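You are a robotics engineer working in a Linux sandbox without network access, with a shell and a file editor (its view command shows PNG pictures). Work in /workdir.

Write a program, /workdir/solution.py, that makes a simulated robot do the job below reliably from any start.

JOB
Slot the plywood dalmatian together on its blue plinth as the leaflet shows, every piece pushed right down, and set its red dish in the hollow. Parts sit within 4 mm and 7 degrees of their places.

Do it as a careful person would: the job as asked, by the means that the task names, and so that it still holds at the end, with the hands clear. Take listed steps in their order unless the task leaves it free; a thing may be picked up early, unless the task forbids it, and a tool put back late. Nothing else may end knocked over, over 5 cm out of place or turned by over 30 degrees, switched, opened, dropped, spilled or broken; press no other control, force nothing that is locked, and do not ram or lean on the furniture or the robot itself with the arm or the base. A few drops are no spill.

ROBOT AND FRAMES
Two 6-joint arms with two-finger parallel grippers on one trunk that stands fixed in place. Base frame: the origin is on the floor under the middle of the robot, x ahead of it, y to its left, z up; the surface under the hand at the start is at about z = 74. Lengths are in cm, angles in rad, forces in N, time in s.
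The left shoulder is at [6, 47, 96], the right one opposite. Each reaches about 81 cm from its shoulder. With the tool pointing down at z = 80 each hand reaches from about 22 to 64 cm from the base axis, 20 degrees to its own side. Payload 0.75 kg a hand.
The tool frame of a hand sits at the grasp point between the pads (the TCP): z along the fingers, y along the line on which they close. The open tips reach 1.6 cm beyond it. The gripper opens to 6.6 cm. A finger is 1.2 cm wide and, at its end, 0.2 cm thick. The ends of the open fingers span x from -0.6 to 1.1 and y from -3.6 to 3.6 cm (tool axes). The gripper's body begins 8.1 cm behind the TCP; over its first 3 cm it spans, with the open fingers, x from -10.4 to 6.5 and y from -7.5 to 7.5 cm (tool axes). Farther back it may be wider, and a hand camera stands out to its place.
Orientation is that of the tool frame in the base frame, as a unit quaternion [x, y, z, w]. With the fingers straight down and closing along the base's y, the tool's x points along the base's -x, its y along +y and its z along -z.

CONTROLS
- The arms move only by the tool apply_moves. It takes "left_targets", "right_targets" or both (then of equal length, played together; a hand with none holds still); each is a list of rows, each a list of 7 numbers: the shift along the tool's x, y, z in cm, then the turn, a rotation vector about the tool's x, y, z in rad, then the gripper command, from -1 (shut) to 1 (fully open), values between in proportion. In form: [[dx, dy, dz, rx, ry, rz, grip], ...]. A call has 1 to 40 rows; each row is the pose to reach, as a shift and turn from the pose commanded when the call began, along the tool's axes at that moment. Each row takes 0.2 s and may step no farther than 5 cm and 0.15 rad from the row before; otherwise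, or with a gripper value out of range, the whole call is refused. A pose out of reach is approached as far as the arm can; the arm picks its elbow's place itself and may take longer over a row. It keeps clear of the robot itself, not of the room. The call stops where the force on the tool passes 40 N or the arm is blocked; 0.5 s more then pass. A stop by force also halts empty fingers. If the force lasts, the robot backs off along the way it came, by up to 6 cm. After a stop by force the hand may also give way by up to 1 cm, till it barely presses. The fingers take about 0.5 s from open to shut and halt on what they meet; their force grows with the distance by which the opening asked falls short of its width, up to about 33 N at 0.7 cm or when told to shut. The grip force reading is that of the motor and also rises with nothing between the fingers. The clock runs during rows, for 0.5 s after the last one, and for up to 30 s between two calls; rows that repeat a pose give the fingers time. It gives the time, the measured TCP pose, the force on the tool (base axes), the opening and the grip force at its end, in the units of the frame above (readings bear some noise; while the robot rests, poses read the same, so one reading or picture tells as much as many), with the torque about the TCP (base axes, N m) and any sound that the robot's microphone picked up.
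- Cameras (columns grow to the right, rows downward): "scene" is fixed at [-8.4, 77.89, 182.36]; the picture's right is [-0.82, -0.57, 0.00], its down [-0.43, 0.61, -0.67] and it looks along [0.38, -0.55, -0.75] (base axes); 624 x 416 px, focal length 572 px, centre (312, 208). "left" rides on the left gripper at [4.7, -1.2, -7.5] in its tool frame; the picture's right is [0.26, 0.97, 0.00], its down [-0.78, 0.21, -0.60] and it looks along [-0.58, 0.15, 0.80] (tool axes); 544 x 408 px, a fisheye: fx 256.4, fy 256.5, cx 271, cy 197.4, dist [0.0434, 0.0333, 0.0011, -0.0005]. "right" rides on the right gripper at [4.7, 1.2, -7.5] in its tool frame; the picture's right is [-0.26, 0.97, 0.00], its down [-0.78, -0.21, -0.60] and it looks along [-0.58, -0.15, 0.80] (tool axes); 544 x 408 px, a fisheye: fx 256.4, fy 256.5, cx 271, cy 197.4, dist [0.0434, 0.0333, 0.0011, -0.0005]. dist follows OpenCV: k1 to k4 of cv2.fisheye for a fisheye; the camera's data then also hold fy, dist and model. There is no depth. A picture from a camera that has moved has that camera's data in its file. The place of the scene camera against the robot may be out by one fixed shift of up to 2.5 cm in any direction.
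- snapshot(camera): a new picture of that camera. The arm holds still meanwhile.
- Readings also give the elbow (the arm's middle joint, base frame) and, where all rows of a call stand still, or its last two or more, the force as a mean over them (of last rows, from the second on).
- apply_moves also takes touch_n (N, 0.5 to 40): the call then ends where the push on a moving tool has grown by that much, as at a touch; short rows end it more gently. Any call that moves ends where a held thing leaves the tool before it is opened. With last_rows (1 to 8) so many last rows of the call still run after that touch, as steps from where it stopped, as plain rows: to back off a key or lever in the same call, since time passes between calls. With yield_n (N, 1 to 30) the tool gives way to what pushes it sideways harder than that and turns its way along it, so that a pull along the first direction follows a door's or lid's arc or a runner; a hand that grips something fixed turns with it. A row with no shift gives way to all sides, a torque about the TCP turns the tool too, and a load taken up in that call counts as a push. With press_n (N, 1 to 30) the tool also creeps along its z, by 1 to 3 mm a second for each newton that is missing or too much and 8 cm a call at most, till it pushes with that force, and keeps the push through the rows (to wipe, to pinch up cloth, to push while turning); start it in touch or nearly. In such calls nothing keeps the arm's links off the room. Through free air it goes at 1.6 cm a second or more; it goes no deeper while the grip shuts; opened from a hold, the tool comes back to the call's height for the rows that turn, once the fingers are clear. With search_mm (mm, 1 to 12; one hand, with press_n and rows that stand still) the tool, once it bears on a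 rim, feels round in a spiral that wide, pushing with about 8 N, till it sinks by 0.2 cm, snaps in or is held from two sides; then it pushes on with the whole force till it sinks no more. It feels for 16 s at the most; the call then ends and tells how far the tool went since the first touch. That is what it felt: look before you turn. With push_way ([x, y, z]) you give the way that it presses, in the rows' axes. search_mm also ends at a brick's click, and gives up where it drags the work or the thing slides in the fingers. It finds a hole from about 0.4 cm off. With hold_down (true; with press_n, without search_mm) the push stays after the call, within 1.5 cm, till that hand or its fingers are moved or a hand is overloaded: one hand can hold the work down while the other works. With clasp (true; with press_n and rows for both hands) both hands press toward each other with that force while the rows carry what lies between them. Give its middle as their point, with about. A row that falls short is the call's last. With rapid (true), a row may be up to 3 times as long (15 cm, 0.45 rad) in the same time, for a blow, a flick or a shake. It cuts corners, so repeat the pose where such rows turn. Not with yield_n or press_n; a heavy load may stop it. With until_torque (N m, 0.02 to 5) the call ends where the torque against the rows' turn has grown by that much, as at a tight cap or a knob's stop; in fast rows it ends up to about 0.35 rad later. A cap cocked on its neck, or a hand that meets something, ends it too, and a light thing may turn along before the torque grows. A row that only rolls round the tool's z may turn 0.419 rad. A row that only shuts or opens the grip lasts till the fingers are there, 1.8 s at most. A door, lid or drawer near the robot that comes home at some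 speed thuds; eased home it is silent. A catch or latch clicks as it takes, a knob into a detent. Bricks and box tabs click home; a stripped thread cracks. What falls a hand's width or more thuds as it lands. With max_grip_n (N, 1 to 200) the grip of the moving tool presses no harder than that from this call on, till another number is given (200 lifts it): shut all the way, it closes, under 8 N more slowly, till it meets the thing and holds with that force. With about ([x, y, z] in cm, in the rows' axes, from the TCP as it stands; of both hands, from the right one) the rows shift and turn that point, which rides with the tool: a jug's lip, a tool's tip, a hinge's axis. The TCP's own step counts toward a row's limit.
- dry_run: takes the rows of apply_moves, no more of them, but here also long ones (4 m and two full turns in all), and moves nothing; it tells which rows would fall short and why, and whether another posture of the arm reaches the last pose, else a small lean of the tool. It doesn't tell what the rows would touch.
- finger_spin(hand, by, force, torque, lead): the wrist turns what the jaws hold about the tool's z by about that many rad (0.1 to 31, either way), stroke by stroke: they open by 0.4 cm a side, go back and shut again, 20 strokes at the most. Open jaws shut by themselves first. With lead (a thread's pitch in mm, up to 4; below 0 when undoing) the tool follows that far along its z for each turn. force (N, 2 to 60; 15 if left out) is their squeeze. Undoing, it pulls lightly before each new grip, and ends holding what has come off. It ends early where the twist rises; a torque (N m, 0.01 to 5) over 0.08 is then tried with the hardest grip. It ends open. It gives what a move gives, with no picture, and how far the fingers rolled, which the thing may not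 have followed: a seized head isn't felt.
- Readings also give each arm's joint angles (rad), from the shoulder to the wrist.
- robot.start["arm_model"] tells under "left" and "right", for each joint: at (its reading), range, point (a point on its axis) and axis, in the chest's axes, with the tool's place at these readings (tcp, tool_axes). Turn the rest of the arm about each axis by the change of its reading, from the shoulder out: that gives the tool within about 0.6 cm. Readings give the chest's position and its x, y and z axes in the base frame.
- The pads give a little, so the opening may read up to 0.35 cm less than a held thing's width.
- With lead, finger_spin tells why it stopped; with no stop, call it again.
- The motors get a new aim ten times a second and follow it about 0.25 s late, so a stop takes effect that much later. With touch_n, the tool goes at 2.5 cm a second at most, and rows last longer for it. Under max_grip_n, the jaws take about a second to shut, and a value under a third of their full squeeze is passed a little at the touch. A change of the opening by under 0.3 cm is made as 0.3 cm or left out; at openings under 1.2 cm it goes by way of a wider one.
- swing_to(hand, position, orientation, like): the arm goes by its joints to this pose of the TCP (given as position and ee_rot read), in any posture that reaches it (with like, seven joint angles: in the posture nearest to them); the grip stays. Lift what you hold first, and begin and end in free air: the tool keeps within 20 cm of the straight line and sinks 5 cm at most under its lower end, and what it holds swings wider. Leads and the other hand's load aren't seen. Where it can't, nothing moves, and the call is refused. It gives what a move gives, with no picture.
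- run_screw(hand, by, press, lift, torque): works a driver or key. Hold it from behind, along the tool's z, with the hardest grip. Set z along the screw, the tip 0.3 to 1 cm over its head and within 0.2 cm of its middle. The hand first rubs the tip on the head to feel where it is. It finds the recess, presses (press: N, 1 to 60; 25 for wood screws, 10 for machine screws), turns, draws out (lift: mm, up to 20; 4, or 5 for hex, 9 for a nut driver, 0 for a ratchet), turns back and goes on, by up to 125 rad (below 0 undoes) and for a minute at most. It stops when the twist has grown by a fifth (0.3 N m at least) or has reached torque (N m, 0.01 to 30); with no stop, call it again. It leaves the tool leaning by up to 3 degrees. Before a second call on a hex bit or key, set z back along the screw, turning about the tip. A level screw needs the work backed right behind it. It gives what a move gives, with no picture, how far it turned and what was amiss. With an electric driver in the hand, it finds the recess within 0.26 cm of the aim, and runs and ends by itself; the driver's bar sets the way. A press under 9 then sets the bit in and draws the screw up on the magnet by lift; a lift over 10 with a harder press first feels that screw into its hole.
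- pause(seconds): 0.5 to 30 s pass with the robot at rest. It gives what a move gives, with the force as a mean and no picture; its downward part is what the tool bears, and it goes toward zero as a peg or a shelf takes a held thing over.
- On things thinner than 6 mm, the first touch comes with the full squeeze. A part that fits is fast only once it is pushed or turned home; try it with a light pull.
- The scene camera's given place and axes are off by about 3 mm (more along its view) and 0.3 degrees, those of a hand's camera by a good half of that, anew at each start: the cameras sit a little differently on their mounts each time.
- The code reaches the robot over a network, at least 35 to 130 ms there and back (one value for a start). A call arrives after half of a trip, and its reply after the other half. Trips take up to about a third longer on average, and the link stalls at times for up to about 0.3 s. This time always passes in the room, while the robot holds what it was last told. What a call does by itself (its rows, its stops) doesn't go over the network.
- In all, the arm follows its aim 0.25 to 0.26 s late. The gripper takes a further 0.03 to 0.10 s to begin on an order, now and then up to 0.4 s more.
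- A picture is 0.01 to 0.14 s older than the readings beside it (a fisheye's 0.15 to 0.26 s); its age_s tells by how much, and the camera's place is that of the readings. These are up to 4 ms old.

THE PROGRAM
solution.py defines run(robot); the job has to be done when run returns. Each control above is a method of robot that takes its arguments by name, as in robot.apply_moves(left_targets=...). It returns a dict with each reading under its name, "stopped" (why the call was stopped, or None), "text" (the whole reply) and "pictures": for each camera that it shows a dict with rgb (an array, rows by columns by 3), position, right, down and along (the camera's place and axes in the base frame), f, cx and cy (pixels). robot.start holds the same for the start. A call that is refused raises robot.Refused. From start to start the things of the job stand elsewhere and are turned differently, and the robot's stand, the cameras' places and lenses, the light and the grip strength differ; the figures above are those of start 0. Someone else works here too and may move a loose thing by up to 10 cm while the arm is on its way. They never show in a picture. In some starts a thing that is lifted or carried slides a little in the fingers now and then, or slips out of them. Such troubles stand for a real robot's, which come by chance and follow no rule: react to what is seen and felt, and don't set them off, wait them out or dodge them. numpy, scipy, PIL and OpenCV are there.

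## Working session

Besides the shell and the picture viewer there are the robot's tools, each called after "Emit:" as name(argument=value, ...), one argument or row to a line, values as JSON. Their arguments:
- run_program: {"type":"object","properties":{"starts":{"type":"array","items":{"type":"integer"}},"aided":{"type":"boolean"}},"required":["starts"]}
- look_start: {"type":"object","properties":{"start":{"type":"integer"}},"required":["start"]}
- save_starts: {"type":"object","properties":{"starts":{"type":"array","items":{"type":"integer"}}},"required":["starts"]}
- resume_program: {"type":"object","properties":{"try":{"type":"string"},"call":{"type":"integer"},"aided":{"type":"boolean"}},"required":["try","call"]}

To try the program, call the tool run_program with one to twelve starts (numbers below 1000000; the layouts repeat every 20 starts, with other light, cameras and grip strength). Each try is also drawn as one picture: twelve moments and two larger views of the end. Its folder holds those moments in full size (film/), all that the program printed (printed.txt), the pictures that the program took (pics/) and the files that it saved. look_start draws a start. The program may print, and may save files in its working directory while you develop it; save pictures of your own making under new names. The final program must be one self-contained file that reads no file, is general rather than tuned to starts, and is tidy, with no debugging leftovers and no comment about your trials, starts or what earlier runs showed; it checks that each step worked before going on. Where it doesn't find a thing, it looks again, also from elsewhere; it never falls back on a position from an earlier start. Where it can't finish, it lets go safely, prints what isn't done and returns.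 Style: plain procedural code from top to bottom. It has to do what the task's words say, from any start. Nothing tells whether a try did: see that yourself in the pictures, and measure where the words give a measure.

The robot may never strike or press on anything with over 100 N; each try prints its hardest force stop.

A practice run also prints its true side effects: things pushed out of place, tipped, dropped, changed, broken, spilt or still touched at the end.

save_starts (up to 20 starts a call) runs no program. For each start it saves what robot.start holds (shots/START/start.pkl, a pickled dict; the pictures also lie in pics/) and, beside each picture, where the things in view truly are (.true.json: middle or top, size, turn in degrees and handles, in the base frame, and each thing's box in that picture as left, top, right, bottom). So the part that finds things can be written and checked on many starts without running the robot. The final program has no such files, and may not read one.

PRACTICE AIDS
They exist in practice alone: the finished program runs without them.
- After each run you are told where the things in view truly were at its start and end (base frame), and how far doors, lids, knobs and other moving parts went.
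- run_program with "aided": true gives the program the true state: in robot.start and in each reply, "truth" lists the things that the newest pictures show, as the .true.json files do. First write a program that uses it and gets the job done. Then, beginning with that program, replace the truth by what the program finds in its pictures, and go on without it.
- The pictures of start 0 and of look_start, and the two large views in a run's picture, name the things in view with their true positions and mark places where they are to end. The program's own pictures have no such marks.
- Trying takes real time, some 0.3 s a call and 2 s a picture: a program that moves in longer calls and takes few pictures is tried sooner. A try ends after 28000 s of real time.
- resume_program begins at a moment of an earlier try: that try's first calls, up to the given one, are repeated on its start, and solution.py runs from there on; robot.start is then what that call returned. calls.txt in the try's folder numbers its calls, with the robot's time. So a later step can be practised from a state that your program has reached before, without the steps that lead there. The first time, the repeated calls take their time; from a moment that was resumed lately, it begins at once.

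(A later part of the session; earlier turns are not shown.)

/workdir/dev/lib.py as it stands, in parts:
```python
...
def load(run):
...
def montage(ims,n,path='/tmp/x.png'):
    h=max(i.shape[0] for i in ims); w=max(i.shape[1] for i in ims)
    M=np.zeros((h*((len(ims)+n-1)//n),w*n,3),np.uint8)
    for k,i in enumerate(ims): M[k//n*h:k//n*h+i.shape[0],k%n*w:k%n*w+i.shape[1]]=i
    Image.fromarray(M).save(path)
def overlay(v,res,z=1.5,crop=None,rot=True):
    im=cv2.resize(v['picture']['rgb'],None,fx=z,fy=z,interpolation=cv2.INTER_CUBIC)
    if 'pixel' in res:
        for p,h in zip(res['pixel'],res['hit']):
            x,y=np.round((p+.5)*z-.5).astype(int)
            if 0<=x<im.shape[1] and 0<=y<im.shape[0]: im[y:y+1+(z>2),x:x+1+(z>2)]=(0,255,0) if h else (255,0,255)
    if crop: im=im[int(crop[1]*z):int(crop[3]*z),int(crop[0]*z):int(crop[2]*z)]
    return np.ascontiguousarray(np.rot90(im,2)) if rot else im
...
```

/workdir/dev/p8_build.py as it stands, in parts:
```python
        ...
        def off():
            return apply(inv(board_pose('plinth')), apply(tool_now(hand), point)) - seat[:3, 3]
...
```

```bash
cd /workdir; cat dev/p6_plan.py dev/p8_build.py dev/tlog.py dev/t4.py dev/off.py
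```

```text
# ---------------------------------------------------------------- reach and room

FULL_STRETCH = np.linalg.norm(UPPER_ARM) + FOREARM
HAND_BOXES = [((2.8, -3.5, -11), (7.0, 3.5, -6.8)), ((-10.4, -7.5, -11.1), (6.5, 7.5, -8.1)),
              ((-5, -5, -25), (5, 5, -11))]
FINGER_BOXES = [((-0.25, -0.55, 0.9), (1.05, 0.55, 1.7)), ((-0.7, -1, -0.3), (1.35, 1, 0.9)),
                ((-1.3, -1.55, -1.7), (1.7, 1.55, -0.3)), ((-1.8, -2.1, -3.2), (2.1, 2.1, -1.7)),
                ((-2.8, -3.6, -8.1), (2.8, 3.6, -3.2))]
CORNERS = np.array([(x, y, z) for x in (0, 1) for y in (0, 1) for z in (0, 1)])


def raised(T, cm):
    return pose((0, 0, cm)) @ T


def spare_reach(hand, T):
    """How much farther the arm could stretch at this pose; negative if a joint can't do it."""
    q = joints_to(hand, T)
    if not (-1.7 < q[1] < 1.19 and q[2] < 2.8 and abs(q[3]) < 2.8 and 0.25 < q[4] < 2.15 and abs(q[5]) < 2.9):
        return -9.0
    return FULL_STRETCH - stretch(hand, T @ inv(nudge(WORLD['x'][BLOCK[hand]][6:])))


def outer_points(kind):
    shape = SHAPES[kind]
    if kind in ('plinth', 'rack'):
        u, v = np.meshgrid(*np.linspace(shape['low'], shape['high'], 16).T[:2])
        return np.c_[u.ravel(), v.ravel(), np.full(u.size, shape['high'][2])]
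    line = along_outline(shape['outline'], 0.8)[0]
    return np.c_[line, np.full(len(line), 1.2 if kind == 'dish' else 0)]


OUTER_POINTS = {kind: outer_points(kind) for kind in SHAPES}


def cloud_of(placed):
    """Points on these (name, pose) pairs."""
    return np.concatenate([apply(T, OUTER_POINTS[kind_of(name)]) for name, T in placed] + [np.zeros((1, 3))])


def cloud_now():
    return cloud_of([(name, pose_of(name)) for name in things()])


def finger_boxes(opening):
    return [(np.add(low, (0, -opening / 2, 0)), np.add(high, (0, opening / 2, 0))) for low, high in FINGER_BOXES]


def room(T, boxes, cloud):
    """The least distance from these boxes, given in the frame T, to the points, the table and the leaflet."""
    low, high = np.array(boxes, float).transpose(1, 0, 2)
    points = apply(inv(T), cloud)[:, None]
    beyond = np.maximum(low - points, points - high)
    distance = np.linalg.norm(np.maximum(beyond, 0), axis=2) + np.minimum(beyond.max(2), 0)
    corners = apply(T, (low[:, None] + CORNERS * (high - low)[:, None]).reshape(-1, 3)) - (0, 0, TABLE_Z)
    return min(distance.min(), corners[:, 2].min(), (WORLD['back'] + 0.45 * corners[:, 2] - corners[:, 0]).min())


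def room_now(hand, T, cloud):
    """The room round the hand and what it holds, were the tool at T."""
    least = room(T, HAND_BOXES + finger_boxes(ARMS[hand]['opening']), cloud)
    for name in pieces_on(hand):
        shape = SHAPES[kind_of(name)]
        least = min(least, room(T @ PIECES[name]['pose'], [(shape['low'], shape['high'])], cloud))
    return least


def within_reach(hand, T):
    """The pose, drawn level toward the shoulder as far as the arm needs."""
    T = T.copy()
    for _ in range(60):
        if stretch(hand, T) < FULL_STRETCH - 0.7:
            break
        T[:2, 3] += 0.5 * unit((SHOULDER[hand] - T[:3, 3] + HAND * T[:3, 2])[:2])
    return T


def straight(hand, A, B, step=2.0):
    """Joint readings along the straight line from one true pose of the tool to another."""
    d = gap(A, B)
    n = int(max(np.linalg.norm(d[:3]) / step, np.linalg.norm(d[3:]) / 0.1)) + 1
    return [joints_to(hand, A @ nudge(d * k / n)) for k in range(1, n + 1)]


def go(robot, hand, T, step=2.0, **options):
    return follow(robot, hand, straight(hand, tool_now(hand), T, step), **options)


def travel(robot, hand, goal):
    """Goes up, across and down to the goal, as low as keeps the hand and its load clear of things."""
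    start, cloud = tool_now(hand), cloud_now()
    ends = [(T[:3, 3], room_now(hand, T, cloud)) for T in (start, goal)]
    best = (-np.inf, None)
    for height in max(start[2, 3], goal[2, 3]) + np.array([0, 2, 4, 7, 10, 14, 18]):
        A, B = (within_reach(hand, raised(T, height - T[2, 3])) for T in (start, goal))
        a, b = joints_to(hand, A), joints_to(hand, B)
        n = int(max(np.abs(b - a)[:3].max() / 0.06, np.abs(b - a).max() / 0.11)) + 1
        path = straight(hand, start, A) + list(np.linspace(a, b, n + 1)[1:]) + straight(hand, B, goal)
        spare = min(room_now(hand, T, cloud) - min([2.5] + [gone + 0.2 * np.linalg.norm(T[:3, 3] - at) - 0.3
                                                            for at, gone in ends])
                    for T in (true_tool(hand, q) for q in path))
        best = max(best, (spare, path), key=lambda item: item[0])
        if spare > 0:
            break
    return follow(robot, hand, best[1])


def settle(robot, hand, T, point, tolerance, tries=4):
    """Corrects until this point of the tool is level within the tolerance of where it should be."""
    for _ in range(tries):
        miss = apply(T, point) - apply(tool_now(hand), point)
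        if np.linalg.norm(miss * (1, 1, 0.5)) < tolerance:
            return True
        follow(robot, hand, [joints_to(hand, T)])
    return False


# ---------------------------------------------------------------- choosing grips

def grips_for(name):
    """Poses of the tool in the piece's own axes, each with its tilt."""
    if name == 'dish':
        tools = [(leaning((0, 0, 0.35), bearing, tilt), tilt) for bearing in range(0, 360, 20) for tilt in (10, 20, 30)]
    else:
        grips = GRIPS[kind_of(name)]
        grips = grips if name in LENGTHWISE else grips + [(-u, v, -way) for u, v, way in grips]
        tools = [(pose(rotation=UPRIGHT.T) @ leaning((u, 0, v), 90 - 90 * way, tilt), tilt)
                 for u, v, way in grips for tilt in range(5, 45, 5)]
    return [(T @ pose(-FINGERTIP), tilt) for T, tilt in tools]


def lift_clear(name, grip):
    """How far above its grip the hand has to be for the fingertips to clear the piece."""
    top = 1.2 if name == 'dish' else SHAPES[kind_of(name)]['high'][1]
    tip = apply(grip, FINGERTIP)[2 if name == 'dish' else 1]
    return top - tip + 1.0


def ways_to_place(name):
    """The grips that suit both the rack and the dog so far, with the tool's seated pose on the plinth."""
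    hand, order = hand_for(name), list(STEPS)
    earlier = order[:order.index(name)]
    rack = PIECES[name]['on']
    on_rack = cloud_of([(other, pose_of(other)) for other in things([rack]) if other not in earlier + [name]])
    on_dog = cloud_of([(other, board_pose('plinth') @ seated(other)) for other in earlier]
                      + [('plinth', board_pose('plinth'))])
    boxes = HAND_BOXES + FINGER_BOXES[3:]
    back, WORLD['back'] = WORLD['back'], np.inf
    ways = []
    for grip, tilt in grips_for(name):
        T = pose_of(name) @ grip
        reach = min(spare_reach(hand, T), spare_reach(hand, raised(T, lift_clear(name, grip))))
        free = min(room(T, boxes, on_rack), room(T, HAND_BOXES, cloud_of([(name, pose_of(name))])))
        for way in range(0, 360, 20) if name == 'dish' else (1,) if name in LENGTHWISE else (1, -1):
            seat = seated(name, way)
            if free > 0.5 and reach > -8 and room(board_pose('plinth') @ seat @ grip, boxes, on_dog) > 0.5:
                ways.append({'grip': grip, 'seat': seat, 'tilt': tilt, 'reach': reach})
    WORLD['back'] = back
    return ways


def best_way(name):
    """The grip and seat that the arm reaches with most ease, or None."""
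    hand, best = hand_for(name), (-np.inf, None)
    for way in ways_to_place(name):
        T = board_pose('plinth') @ way['seat'] @ way['grip']
        reach = min(way['reach'], spare_reach(hand, T), spare_reach(hand, raised(T, STEPS[name][3] + 1.2)))
        ease = -8 * np.exp(-reach / 2) - abs(way['tilt'] - 25) / 10 - 0.1 * abs(way['grip'][0, 3])
        if reach > 0.2:
            best = max(best, (ease, dict(way, spare=reach)), key=lambda item: item[0])
    return best[1]


# ---------------------------------------------------------------- building

SLOT_PLAY = np.r_[0.1, 0.05, 0.05, np.radians([1.0, 0.5, 0.7])]
SEAT_PLAY = np.r_[0.08, 0.05, 0.08, np.radians([1.0, 0.7, 0.7])]


def see_held(view, name, slip=1.0):
    """Fits the held piece to the view and keeps its pose in the hand. Gives the share of its edges found."""
    hand = view['hand']
    names = things(hands=[hand])
    k, tool = names.index(name), tool_now(hand)
    sigma = np.r_[0.15 * slip, 0.12, 0.15 * slip, np.radians([0.6, 2.5 * slip, 0.6])]
    if name == 'dish':
        sigma[3] = np.radians(2)
    result = fit(view, camera_now(hand), np.zeros(6), bodies_of(names), [k], [(tool @ pose((0.4, 0, 0.8)), [k], sigma)],
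                 search=slip > 1)
    found = share_found(result, [k])
    DEBUG('held', view, result, found, gap(PIECES[name]['pose'], inv(tool) @ result['bodies'][k][1]))
    if found > 0.5:
        PIECES[name]['pose'] = inv(tool) @ result['bodies'][k][1]
    return found


def pick(robot, name, grip):
    hand, rack = hand_for(name), PIECES[name]['on']
    ARMS[hand]['grip'] = FULL_OPENING if name == 'dish' else 2.4
    travel(robot, hand, raised(pose_of(name) @ grip, lift_clear(name, grip)))
    view = take_view(robot, hand)
    result = register(view, rack, {name: SLOT_PLAY})
    DEBUG('rack', view, result)
    if result is None:
        return False
    PIECES[name]['pose'] = result['poses'][name]
    T = pose_of(name) @ grip
    go(robot, hand, T, 1.2)
    settle(robot, hand, T, FINGERTIP, 0.18)
    DEBUG('at grip', gap(T, tool_now(hand)))
    set_grip(robot, hand, 0, max_grip_n=15 if name == 'dish' else 200)
    PIECES[name] = {'on': hand, 'pose': inv(tool_now(hand)) @ pose_of(name)}
    if name != 'dish':
        PIECES[name]['pose'][1, 3] = 0
    loosen(rack, 0.15, 0.5)
    go(robot, hand, raised(tool_now(hand), 2.5), 0.8, free=False)
    DEBUG('opening', ARMS[hand]['opening'])
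    see_held(take_view(robot, hand), name)
    return ARMS[hand]['opening'] > 0.15


def aim(robot, name, seat):
    """Looks at the held piece and its slot. Gives the pose in which the tool has it seated, or None."""
    hand, receivers = hand_for(name), STEPS[name][2]
    view = take_view(robot, hand)
    see_held(view, name)
    result = register(view, 'plinth', {other: SEAT_PLAY for other in receivers})
    DEBUG('dog', view, result)
    if result is None:
        return None
    return board_pose('plinth') @ seat @ inv(PIECES[name]['pose'])


def insert(robot, name, seat):
    hand, entry = hand_for(name), STEPS[name][3]
    T = board_pose('plinth') @ seat @ inv(PIECES[name]['pose'])
    travel(robot, hand, raised(T, entry + 1.2))
    for attempt in range(4):
        T = aim(robot, name, seat)
        go(robot, hand, raised(T, entry + 0.5), 0.6)
        T = aim(robot, name, seat)
        point = PIECES[name]['pose'][:3, 3]
        def off():
            return apply(inv(board_pose('plinth')), apply(tool_now(hand), point)) - seat[:3, 3]
        settle(robot, hand, raised(T, entry + 0.4), point, 0.1, 6)
        DEBUG('hover', off())
        for height in list(np.arange(entry - 0.5, 0, -0.7)) + [-0.3, -0.8]:
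            go(robot, hand, raised(T, height), 0.4, free=False)
            DEBUG('down', round(height, 2), off(), FORCE(hand))
            if off()[2] > max(height, 0) + 0.8:
                break
        else:
            break
        go(robot, hand, raised(T, entry + 1), 0.8, free=False)
    view = take_view(robot, hand)
    see_held(view, name)
    set_grip(robot, hand, 5.8 if name == 'dish' else 1.5)
    grip = inv(PIECES[name]['pose'])
    PIECES[name] = {'on': 'plinth', 'pose': seat}
    go(robot, hand, raised(tool_now(hand), lift_clear(name, grip) + 1), 1.0, free=False)
    view = take_view(robot, hand)
    result = register(view, 'plinth', {name: np.r_[0.1, 0.4, 0.1, np.radians([1.5, 1, 3])]})
    DEBUG('placed', view, result, result and gap(seat, result['poses'][name]))


def park(robot, hand):
    travel(robot, hand, leaning((24, -38 * SENSE[hand], 104), 180, 0))


def survey(robot):
    WORLD['back'] = 90
    for hand in HANDS:
        park(robot, hand)
    for hand in HANDS:
        side = -SENSE[hand]
        for (x, y, z), swing, tilt in [((38, 32, 104), 0, -10), ((30, 14, 103), -30, 10), ((36, 4, 100), -50, 15),
                                       ((40, 14, 102), 10, -5)]:
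            travel(robot, hand, leaning((x, side * y, z), 180 + side * swing, tilt))
            view = take_view(robot, hand)
            for board in (hand + ' rack', 'plinth'):
                register(view, board) if board in WORLD['known'] else detect(view, board)
        park(robot, hand)


import pickle, time, traceback
np.set_printoptions(precision=2,suppress=True,linewidth=200)
LOG=[]; OUT=open('debug.txt','w'); LAST={}; FITS=[]
def DEBUG(*a):
    out=[]
    for x in a:
        if isinstance(x,dict) and 'picture' in x: out.append(f'#{len(LOG)-1}')
        elif isinstance(x,dict) and 'hits' in x:
            FITS.append((len(LOG)-1,a[0],x.get('pixel'),x.get('hit')))
            out.append(f"[{int(x['hits'].sum())}/{int(x['count'].sum())} s{x.get('surprise',0):.0f} d{np.sqrt(np.diag(x['doubt']))[-6:]*[1,1,1,57,57,57]}]")
        elif isinstance(x,np.ndarray) and x.shape==(6,): out.append(str(x*[1,1,1,57.3,57.3,57.3]))
        elif isinstance(x,float): out.append(f'{x:.2f}')
        else: out.append(str(x))
    print(*out,file=OUT,flush=True)
def FORCE(h): return LAST[h+'_force']
def TRUTH(robot,name=None):
    r=robot.r.snapshot(camera='scene')
    return [(t['name'],t['centre'],t['yaw'],t['tilt']) for t in r.get('truth',[]) if name is None or t['name'].split()[-1] in name]
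class Spy:
    def __init__(s,robot): s.r=robot; s.start=robot.start; s.Refused=robot.Refused; LOG.append(('start',dict(robot.start),{})); s.tag=''
    def __getattr__(s,name):
        f=getattr(s.r,name)
        def g(**kw):
            r=f(**kw); LOG.append(('snap '+s.tag if name=='snapshot' else name,dict(r),{h:ARMS[h]['command'].copy() for h in ARMS}))
            if name!='snapshot': LAST.update(r)
            if name=='apply_moves':
                odd=[l for l in r['text'].split('\n') if ': [' not in l and 'width' not in l and 'grasp_force' not in l and 'clock' not in l]
                if odd: DEBUG('NOTE',len(LOG)-1,r['stopped'],odd)
            return r
        return g
def run(robot):
    try: main(Spy(robot))
    except Exception: DEBUG(traceback.format_exc())
    finally: pickle.dump(LOG,open('log.pkl','wb')); pickle.dump(FITS,open('fits.pkl','wb'))

def main(robot):
    start_arms(robot.start); start_world(); survey(robot)
    last=None
    for name in STEPS:
        way=best_way(name); hand=hand_for(name)
        DEBUG('=====',name,way and (way['tilt'],round(way['spare'],1),way['grip'][:3,3]),LAST['clock'])
        if way is None: continue
        if last and last!=hand: park(robot,last)
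        last=hand
        if pick(robot,name,way['grip']): insert(robot,name,way['seat'])
    park(robot,last)
import pickle,time,json,glob,sys
from PIL import Image
for f in ('p0_head','p1_vision','p2_arm','p3_parts','p4_motion','p5_world','p6_plan'):
    try: exec(open(f'/workdir/dev/{f}.py').read())
    except FileNotFoundError: pass
_s=open('/workdir/dev/lib.py').read(); exec(_s[_s.index('np.set_print'):_s.index("exec(open('/workdir/dev/p2")])
class Replay:
    def __init__(s,run):
        s.L=pickle.load(open(f'/workdir/runs/{run}/log.pkl','rb')); s.start=s.L[0][1]; s.i=0
    def next(s):
        while s.i+1<len(s.L):
            s.i+=1; t,r,c=s.L[s.i]
            if 'left_position' in r: note_readings(r)
            if t.startswith('snap'): return take_view(s,list(r['pictures'])[0])
    def snapshot(s,camera): return s.L[s.i][1]
```

Emit:
run_program(
  starts=[3],
  aided=true,
)

```text
start 3: the program ran to its end; ended at 235 s after 134 calls; force stops 0; side effects: ply spine is still touched; picture: runs/010_start3/film.png
truly, at the start (base frame, cm): blue dog plinth middle [41.6, 0.6, 75.4], turned 2.0 degrees; hind legs middle [46.8, 38.7, 80.7], turned -90.0 degrees; front legs middle [46.8, 30.5, 80.7], turned -90.0 degrees; rump middle [46.8, 23.3, 77.9], turned -90.0 degrees; large rib middle [39.3, 38.7, 78.2], turned -90.0 degrees; small rib middle [39.3, 30.7, 77.4], turned -90.0 degrees; large rib middle [39.3, 23.5, 78.2], turned -90.0 degrees; black ears middle [31.8, 38.7, 77.3], turned -90.0 degrees; large rib middle [31.8, 30.5, 78.2], turned -90.0 degrees; small rib middle [31.8, 23.3, 77.4], turned -90.0 degrees; backbone middle [47.2, -29.6, 78.4], turned -94.0 degrees; dog head middle [40.2, -22.9, 78.5], turned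 -94.0 degrees; dog tail middle [39.6, -31.2, 78.5], turned -94.0 degrees; red collar middle [39.1, -37.5, 77.7], turned -94.0 degrees; plywood bone middle [32.8, -22.3, 76.7], turned -94.0 degrees; toy dog dish middle [32.8, -33.5, 76.4], turned -94.0 degrees
truly, at the end (base frame, cm): blue dog plinth middle [41.6, 0.6, 75.4], turned 2.0 degrees; hind legs middle [48.4, 0.8, 81.1], turned -88.0 degrees; front legs middle [35.9, 0.2, 82.3], turned -87.0 degrees; rump middle [46.8, 23.3, 77.9], turned -90.0 degrees; large rib middle [39.3, 38.7, 78.2], turned -90.0 degrees; small rib middle [39.3, 30.7, 77.4], turned -90.0 degrees; large rib middle [39.3, 23.5, 78.2], turned -90.0 degrees; black ears middle [31.8, 38.7, 77.3], turned -90.0 degrees; large rib middle [31.8, 30.5, 78.2], turned -90.0 degrees; small rib middle [31.8, 23.3, 77.4], turned -90.0 degrees; backbone middle [41.5, 0.2, 90.3], turned 2.0 degrees; dog head middle [39.8, -22.9, 78.5], turned -95.0 degrees; dog tail middle [39.1, -31.3, 78.5], turned -94.0 degrees; red collar middle [38.7, -37.5, 77.7], turned -94.0 degrees; plywood bone middle [32.3, -22.3, 76.7], turned -95.0 degrees; toy dog dish middle [30.6, -3.1, 77.4], turned 167.0 degrees
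```

```bash
cd /workdir; ls runs; cat dev/lib.py
```

```text
002_start1
003_start0
004_start3
005_start3
006_start23
006_start3
006_start43
006_start63
007_start3
008_start3
009_start11
009_start12
009_start22
009_start7
010_start3
import numpy as np, cv2, pickle, json, time
from scipy.spatial.transform import Rotation as Rot
from PIL import Image
TABLE_Z=74.0; PIXEL=0.0; EDGE_NOISE=1.2
exec(open('/workdir/dev/p1_vision.py').read())
np.set_printoptions(precision=2,suppress=True,linewidth=200)
def load(run):
    L=pickle.load(open(f'/workdir/runs/{run}/log.pkl','rb')); out=[]; last=None; mounts={}
    for t,r,c in L:
        if 'left_position' in r: last=r
        if t=='start':
            for h in ('left','right'):
                mounts[h]=inv(pose(r[h+'_position'],Rot.from_quat(r[h+'_ee_rot']).as_matrix()))@camera_pose(r['pictures'][h])
        if t.startswith('snap'):
            h=list(r['pictures'])[0]; p=r['pictures'][h]
            v=make_view(p,mounts[h],last[h+'_gripper_width']) if h!='scene' else make_view(p)
            v.update(tag=t[5:],hand=h,truth=r.get('truth'),reading=last,camera=camera_pose(p),mount=mounts.get(h))
            out.append(v)
    return out
def montage(ims,n,path='/tmp/x.png'):
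    h=max(i.shape[0] for i in ims); w=max(i.shape[1] for i in ims)
    M=np.zeros((h*((len(ims)+n-1)//n),w*n,3),np.uint8)
    for k,i in enumerate(ims): M[k//n*h:k//n*h+i.shape[0],k%n*w:k%n*w+i.shape[1]]=i
    Image.fromarray(M).save(path)
def overlay(v,res,z=1.5,crop=None,rot=True):
    im=cv2.resize(v['picture']['rgb'],None,fx=z,fy=z,interpolation=cv2.INTER_CUBIC)
    if 'pixel' in res:
        for p,h in zip(res['pixel'],res['hit']):
            x,y=np.round((p+.5)*z-.5).astype(int)
            if 0<=x<im.shape[1] and 0<=y<im.shape[0]: im[y:y+1+(z>2),x:x+1+(z>2)]=(0,255,0) if h else (255,0,255)
    if crop: im=im[int(crop[1]*z):int(crop[3]*z),int(crop[0]*z):int(crop[2]*z)]
    return np.ascontiguousarray(np.rot90(im,2)) if rot else im
def rectify(v,cam,T,box,res,w=0):
    a,b=np.meshgrid(np.arange(box[0],box[2],1/res)+.5/res,np.arange(box[3],box[1],-1/res)-.5/res)
    P=apply(inv(cam)@T,np.stack([a,b,np.full_like(a,w)],-1)); m=to_pixels(v['picture'],P).astype(np.float32)
    return cv2.remap(v['picture']['rgb'],m[...,0],m[...,1],cv2.INTER_CUBIC), cv2.remap(v['free'].astype(np.uint8),m[...,0],m[...,1],cv2.INTER_NEAREST)>0
def board(t): return pose(t['centre'],turn('z',t['yaw']))
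def grid(im,box,res,step=1.0,col=(255,255,0),fs=.4):
    im=np.ascontiguousarray(im.astype(np.uint8))
    for u in np.arange(np.ceil(box[0]/step)*step,box[2],step):
        x=int(round((u-box[0])*res-.5)); cv2.putText(im,f'{u:g}',(x-6,im.shape[0]-3),0,fs,col,1)
        for v in np.arange(np.ceil(box[1]/step)*step,box[3],step):
            y=int(round((box[3]-v)*res-.5)); cv2.drawMarker(im,(x,y),col,0,4)
    for v in np.arange(np.ceil(box[1]/step)*step,box[3],step):
        cv2.putText(im,f'{v:g}',(1,int(round((box[3]-v)*res))+3),0,fs,col,1)
    return im
exec(open('/workdir/dev/p2_arm.py').read())
PLINTH=make_shape(rectangle(0,0,30,13),2.8,'blue','blue side',[(rectangle(u,s*v,.68,1.68),'blue slot') for u,v in ((-6.4,1.95),(6.8,2.4)) for s in (1,-1)]+[(circle(-11.17,-3.29,2.35,32),'hollow')],step=.3)
RACK=make_shape(rectangle(0,0,24,21),2.4,'wood','wood side',step=.3)
def info(v,r):
    e=r['edges']; px,mo=edge_motion(v,r['camera'],r['bodies'],e,[]); A=np.einsum('ni,nij->nj',e['normal'],mo)[r['hit']]
    return A.T@A/EDGE_NOISE**2
```

```bash
cd /workdir; cat runs/010_start3/debug.txt | cut -c1-220
```

```text
===== dish (20, np.float64(17.3), array([0.02, 0.14, 2.05])) 56.20
rack #23 [243/268 s10 d[0.04 0.03 0.03 0.71 0.46 0.69]]
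at grip [-0.22 -0.13  0.02  0.09 -0.44 -0.03]
opening 4.18
held #31 [65/86 s0 d[0.05 0.01 0.08 0.64 0.71 0.59]] 0.76 [-0.09  0.03  0.02  4.45 -0.22 -0.18]
held #33 [65/86 s0 d[0.04 0.02 0.09 0.69 0.68 0.59]] 0.76 [ 0.    0.04  0.03  0.89  0.06 -0.08]
dog #33 [209/298 s13 d[0.02 0.03 0.06 0.32 0.24 0.12]]
held #35 [65/86 s0 d[0.04 0.01 0.08 0.68 0.63 0.59]] 0.76 [ 0.01  0.03  0.02  0.18  0.01 -0.01]
dog #35 [204/300 s7 d[0.01 0.02 0.05 0.3  0.22 0.11]]
hover [ 0.02 -0.03  0.92]
down 0.05 [0.02 0.05 0.1 ] [-1.6, -4.3, 2.2]
down -0.30 [0.05 0.12 0.  ] [-0.3, -2.7, 9.8]
down -0.80 [ 0.17  0.22 -0.17] [-5.9, -10.0, 11.8]
held #40 [56/70 s0 d[0.06 0.02 0.11 0.83 0.77 0.59]] 0.80 [ 0.01 -0.01  0.07  0.58 -0.13  0.02]
placed #43 [324/419 s2 d[0.02 0.05 0.05 0.58 0.56 2.66]] [-0.02 -0.05 -0.05  0.76  0.01  0.03]
===== front legs (25, np.float64(12.2), array([-0.59,  9.69,  0.  ])) 93.20
rack #46 [643/974 s9 d[0.07 0.05 0.03 0.18 0.22 0.51]]
at grip [-0.05 -0.05 -0.01  0.16 -0.   -0.07]
opening 0.35
held #50 [182/249 s0 d[0.1  0.03 0.14 0.22 1.08 0.31]] 0.73 [-0.17 -0.06 -0.09  0.03  0.05 -1.  ]
held #52 [167/245 s0 d[0.1  0.02 0.13 0.22 0.93 0.3 ]] 0.68 [ 0.11 -0.02  0.04 -0.24 -0.23  0.64]
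dog #52 [292/375 s4 d[0.04 0.04 0.03 0.16 0.21 0.07]]
held #54 [179/248 s0 d[0.09 0.02 0.14 0.22 1.07 0.31]] 0.72 [-0.   -0.05  0.01 -0.07 -0.05  0.04]
dog #54 [303/388 s3 d[0.04 0.04 0.03 0.15 0.2  0.06]]
hover [0.24 0.11 1.57]
down 0.65 [0.16 0.08 0.86] [0.5, -0.9, 2.7]
down -0.30 [ 0.15 -0.06 -0.1 ] [0.7, -1.7, 2.7]
down -0.80 [ 0.18 -0.16 -0.23] [-0.4, 0.5, 6.5]
held #64 [158/221 s0 d[0.05 0.02 0.12 0.26 1.27 0.35]] 0.71 [ 0.06 -0.06  0.05 -0.21 -0.18  0.6 ]
placed #67 [485/650 s3 d[0.09 0.16 0.03 0.23 0.32 0.91]] [ 0.01 -0.16 -0.05  0.13 -0.29 -1.34]
===== hind legs (25, np.float64(4.2), array([-0.59,  9.69,  0.  ])) 131.60
rack #69 [710/1083 s11 d[0.07 0.05 0.03 0.18 0.2  0.51]]
at grip [-0.05  0.03 -0.04  0.08 -0.1   0.21]
opening 0.35
held #73 [184/249 s0 d[0.05 0.02 0.11 0.16 0.8  0.24]] 0.74 [-0.08 -0.09 -0.1   0.55  0.06 -0.26]
held #75 [220/246 s0 d[0.04 0.02 0.12 0.15 0.61 0.24]] 0.89 [ 0.03 -0.01  0.05 -0.14 -0.41  0.44]
dog #75 [308/447 s3 d[0.03 0.07 0.02 0.26 0.14 0.1 ]]
held #77 [217/244 s0 d[0.04 0.02 0.12 0.14 0.78 0.22]] 0.89 [-0.03 -0.02  0.01 -0.08 -0.14 -0.23]
dog #77 [301/427 s1 d[0.03 0.07 0.02 0.24 0.15 0.09]]
hover [0.06 0.01 1.55]
down 0.65 [ 0.1  -0.08  0.76] [1.2, -1.1, 1.8]
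down -0.30 [ 0.1   0.07 -0.18] [1.9, -2.3, 1.3]
down -0.80 [ 0.22 -0.07 -0.32] [2.5, -2.4, 8.3]
held #86 [174/212 s0 d[0.04 0.02 0.12 0.19 1.01 0.3 ]] 0.82 [ 0.17  0.01  0.08 -0.55 -0.35  1.07]
placed #89 [592/786 s2 d[0.08 0.08 0.03 0.26 0.22 0.61]] [ 0.02 -0.    0.06 -2.2  -0.28 -0.12]
===== backbone (25, np.float64(6.6), array([-2.29,  3.59,  0.  ])) 161.10
rack #92 [560/821 s22 d[0.07 0.05 0.02 0.32 0.18 0.46]]
at grip [-0.15 -0.03  0.17  0.58  0.01  0.23]
opening 0.34
held #100 [61/174 s0 d[0.04 0.02 0.12 0.21 0.58 0.39]] 0.35 [-0.08 -0.01  0.1   0.18  0.28 -1.27]
held #102 [100/166 s0 d[0.03 0.02 0.05 0.18 0.27 0.33]] 0.60 [-0.09  0.06  0.09  0.16  0.18 -1.23]
dog #102 [178/219 s8 d[0.05 0.05 0.08 0.88 0.68 0.54]]
held #104 [152/167 s0 d[0.02 0.02 0.03 0.13 0.26 0.26]] 0.91 [-0.07  0.14 -0.    0.04 -0.22  0.37]
dog #104 [168/206 s5 d[0.05 0.05 0.07 0.88 0.68 0.55]]
hover [ 0.1  -0.01  4.23]
down 3.30 [-0.13 -0.18  3.23] [1.7, 1.1, 1.9]
down 2.60 [-0.05 -0.18  2.56] [0.7, 1.6, 1.9]
down 1.90 [ 0.03 -0.14  2.01] [-2.7, -7.7, 0.3]
down 1.20 [-0.07 -0.06  1.52] [-0.9, -0.1, 4.7]
down 0.50 [-0.52  0.16  1.09] [-4.1, -1.9, 8.2]
down -0.30 [-0.55  0.33  1.02] [-7.3, -3.0, 16.2]
held #118 [47/159 s0 d[0.04 0.03 0.07 0.45 0.33 0.46]] 0.30 [-0.06 -0.03 -0.06  0.06 -0.17 -0.43]
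dog #118 [187/289 s7 d[0.05 0.05 0.08 0.88 0.65 0.55]]
held #120 [46/165 s0 d[0.04 0.03 0.11 0.32 0.63 0.48]] 0.28 [-0.05 -0.   -0.06  0.19 -0.09 -0.28]
dog #120 [165/250 s22 d[0.05 0.05 0.08 0.92 0.68 0.6 ]]
hover [0.08 0.06 4.13]
down 3.30 [-0.18 -0.17  3.18] [-2.6, -3.7, 1.9]
down 2.60 [-0.14 -0.12  2.67] [0.8, 2.3, 6.2]
down 1.90 [ 0.04 -0.02  2.68] [-1.4, 1.7, 8.7]
down 1.20 [-0.04 -0.11  1.32] [1.3, 1.8, 4.0]
down 0.50 [0.26 0.01 1.29] [1.0, 3.1, 11.1]
down -0.30 [0.38 0.15 1.28] [0.5, 0.6, 16.6]
held #134 [66/160 s0 d[0.03 0.02 0.07 0.21 0.51 0.34]] 0.41 [-0.02  0.01 -0.01  0.14 -0.19  0.07]
dog #134 None
Traceback (most recent call last):
  File "solution.py", line 1174, in run
    try: main(Spy(robot))
         ~~~~^^^^^^^^^^^^
  File "solution.py", line 1187, in main
    if pick(robot,name,way['grip']): insert(robot,name,way['seat'])
                                     ~~~~~~^^^^^^^^^^^^^^^^^^^^^^^^
  File "solution.py", line 1098, in insert
    go(robot, hand, raised(T, entry + 0.5), 0.6)
                    ~~~~~~^^^^^^^^^^^^^^^^
  File "solution.py", line 871, in raised
    return pose((0, 0, cm)) @ T
           ~~~~~~~~~~~~~~~~~^~~
ValueError: matmul: Input operand 1 does not have enough dimensions (has 0, gufunc core with signature (n?,k),(k,m?)->(n?,m?) requires 1)
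```

View /workdir/runs/010_start3/film.png

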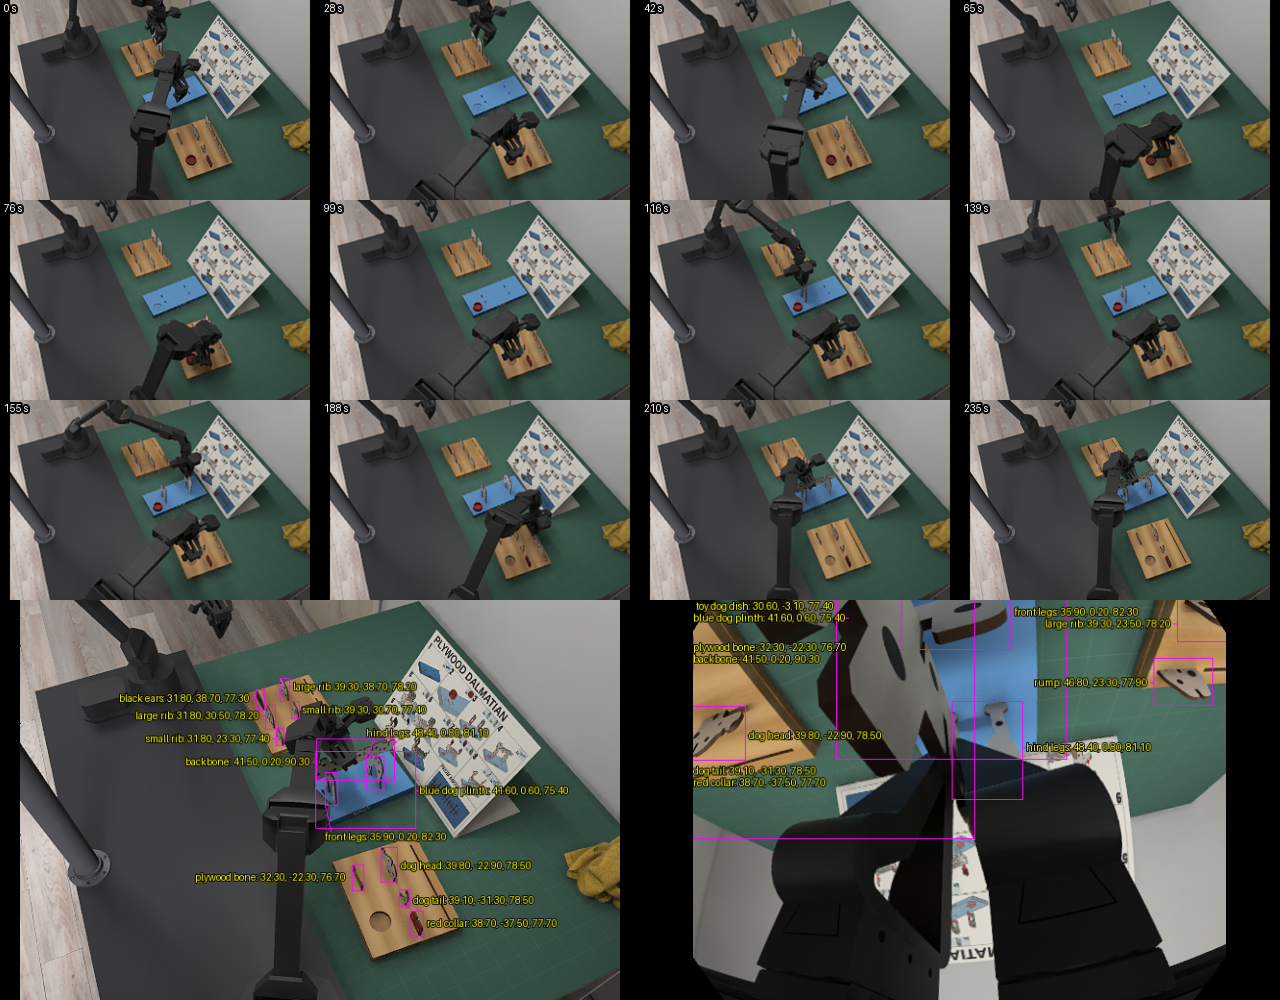

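```bash
cd /workdir; cat > dev/show.py <<'E'
import sys
exec(open('/workdir/dev/off.py').read())
run=sys.argv[1]; L=pickle.load(open(f'/workdir/runs/{run}/log.pkl','rb')); F=pickle.load(open(f'/workdir/runs/{run}/fits.pkl','rb'))
ims=[]
z=float(sys.argv[2])
for a in sys.argv[3:]:
    i=int(a); r=L[i][1]; h=list(r['pictures'])[0]
    px=[f[2] for f in F if f[0]==i and f[2] is not None]; hit=[f[3] for f in F if f[0]==i and f[2] is not None]
    res={'pixel':np.concatenate(px),'hit':np.concatenate(hit)} if px else {}
    im=overlay({'picture':r['pictures'][h]},res,z,rot=False); cv2.putText(im,a,(5,20),0,.7,(255,255,0),2); ims.append(im)
montage(ims,2 if len(ims)<=4 else 3)
E
python3 dev/show.py 010_start3 1.6 89 102 104 118; python3 - <<'E'
import pickle
L=pickle.load(open('/workdir/runs/010_start3/log.pkl','rb'))
for i,(t,r,c) in enumerate(L):
    if i>40 and r.get('truth') and t.startswith('snap'):
        print(i,[(x['name'],x['centre'],x['yaw'],x.get('tilt')) for x in r['truth'] if 'legs' in x['name'] or 'back' in x['name']])
print(L[104][1]['truth'][0])
E
```

```text
43 [('hind legs', [46.8, 38.7, 80.7], -90.0, 0), ('front legs', [46.8, 30.5, 80.7], -90.0, 0), ('backbone', [47.2, -29.6, 78.4], -94.0, 0)]
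46 [('hind legs', [46.8, 38.7, 80.7], -90.0, 0), ('front legs', [46.8, 30.5, 80.7], -90.0, 0), ('backbone', [47.2, -29.6, 78.4], -94.0, 0)]
50 [('hind legs', [46.8, 38.7, 80.7], -90.0, 0), ('front legs', [46.4, 30.7, 82.4], -90.0, 1), ('backbone', [47.2, -29.6, 78.4], -94.0, 0)]
52 [('hind legs', [46.8, 38.7, 80.7], -90.0, 0), ('front legs', [35.3, 0.5, 83.2], -88.0, 0), ('backbone', [47.2, -29.6, 78.4], -94.0, 0)]
54 [('hind legs', [46.8, 38.7, 80.7], -90.0, 0), ('front legs', [35.4, 0.5, 82.9], -87.0, 1), ('backbone', [47.2, -29.6, 78.4], -94.0, 0)]
64 [('hind legs', [46.8, 38.7, 80.7], -90.0, 0), ('front legs', [35.3, 0.3, 81.1], -87.0, 1), ('backbone', [47.2, -29.6, 78.4], -94.0, 0)]
67 [('hind legs', [46.8, 38.7, 80.7], -90.0, 0), ('front legs', [35.2, 0.3, 81.1], -87.0, 0), ('backbone', [47.2, -29.6, 78.4], -94.0, 0)]
69 [('hind legs', [46.8, 38.7, 80.7], -90.0, 0), ('front legs', [35.2, 0.3, 81.1], -87.0, 0), ('backbone', [47.2, -29.6, 78.4], -94.0, 0)]
73 [('hind legs', [46.7, 38.7, 82.6], -90.0, 1), ('front legs', [35.2, 0.3, 81.1], -87.0, 0), ('backbone', [47.2, -29.6, 78.4], -94.0, 0)]
75 [('hind legs', [48.5, 0.9, 83.6], -88.0, 0), ('front legs', [35.2, 0.3, 81.1], -87.0, 0), ('backbone', [47.2, -29.6, 78.4], -94.0, 0)]
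77 [('hind legs', [48.4, 0.9, 83.0], -87.0, 0), ('front legs', [35.2, 0.3, 81.1], -87.0, 0), ('backbone', [47.2, -29.6, 78.4], -94.0, 0)]
86 [('hind legs', [48.5, 0.9, 81.1], -87.0, 1), ('front legs', [35.2, 0.3, 81.1], -87.0, 0), ('backbone', [47.2, -29.6, 78.4], -94.0, 0)]
89 [('hind legs', [48.6, 0.9, 81.1], -88.0, 3), ('front legs', [35.2, 0.3, 81.1], -87.0, 0), ('backbone', [47.2, -29.6, 78.4], -94.0, 0)]
92 [('hind legs', [48.4, 0.9, 81.1], -88.0, 0), ('front legs', [35.2, 0.3, 81.1], -87.0, 0), ('backbone', [47.2, -29.6, 78.4], -94.0, 0), ('backbone holder', [39.0, -29.0, 75.2], -94.0, 0)]
100 [('hind legs', [48.4, 0.9, 81.1], -88.0, 0), ('front legs', [35.2, 0.3, 81.1], -87.0, 0), ('backbone', [46.7, -29.7, 80.2], -95.0, 1), ('backbone holder', [38.5, -29.0, 75.2], -95.0, 0)]
102 [('hind legs', [48.4, 0.9, 81.1], -88.0, 0), ('front legs', [35.2, 0.3, 81.1], -87.0, 0), ('backbone', [40.9, 0.2, 90.9], 2.0, 1)]
104 [('hind legs', [48.4, 0.9, 81.1], -88.0, 0), ('front legs', [35.2, 0.3, 81.1], -87.0, 0), ('backbone', [41.1, 0.5, 90.2], 2.0, 1)]
118 [('hind legs', [48.4, 0.9, 81.1], -88.0, 0), ('front legs', [35.4, 0.0, 82.3], -91.0, 3), ('backbone', [41.0, 0.1, 89.7], 2.0, 5)]
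120 [('hind legs', [48.4, 0.9, 81.1], -88.0, 0), ('front legs', [35.6, 0.0, 82.3], -91.0, 1), ('backbone', [41.3, 0.2, 89.9], 2.0, 4)]
134 [('hind legs', [48.4, 0.8, 81.1], -88.0, 0), ('front legs', [35.9, 0.2, 82.3], -87.0, 4), ('backbone', [41.5, 0.2, 90.3], 2.0, 2)]
{'name': 'blue dog plinth', 'centre': [41.6, 0.6, 75.4], 'size': [30.0, 13.0, 2.8], 'yaw': 2.0, 'tilt': 0, 'foot_top_z': [74.0, 76.8]}
```

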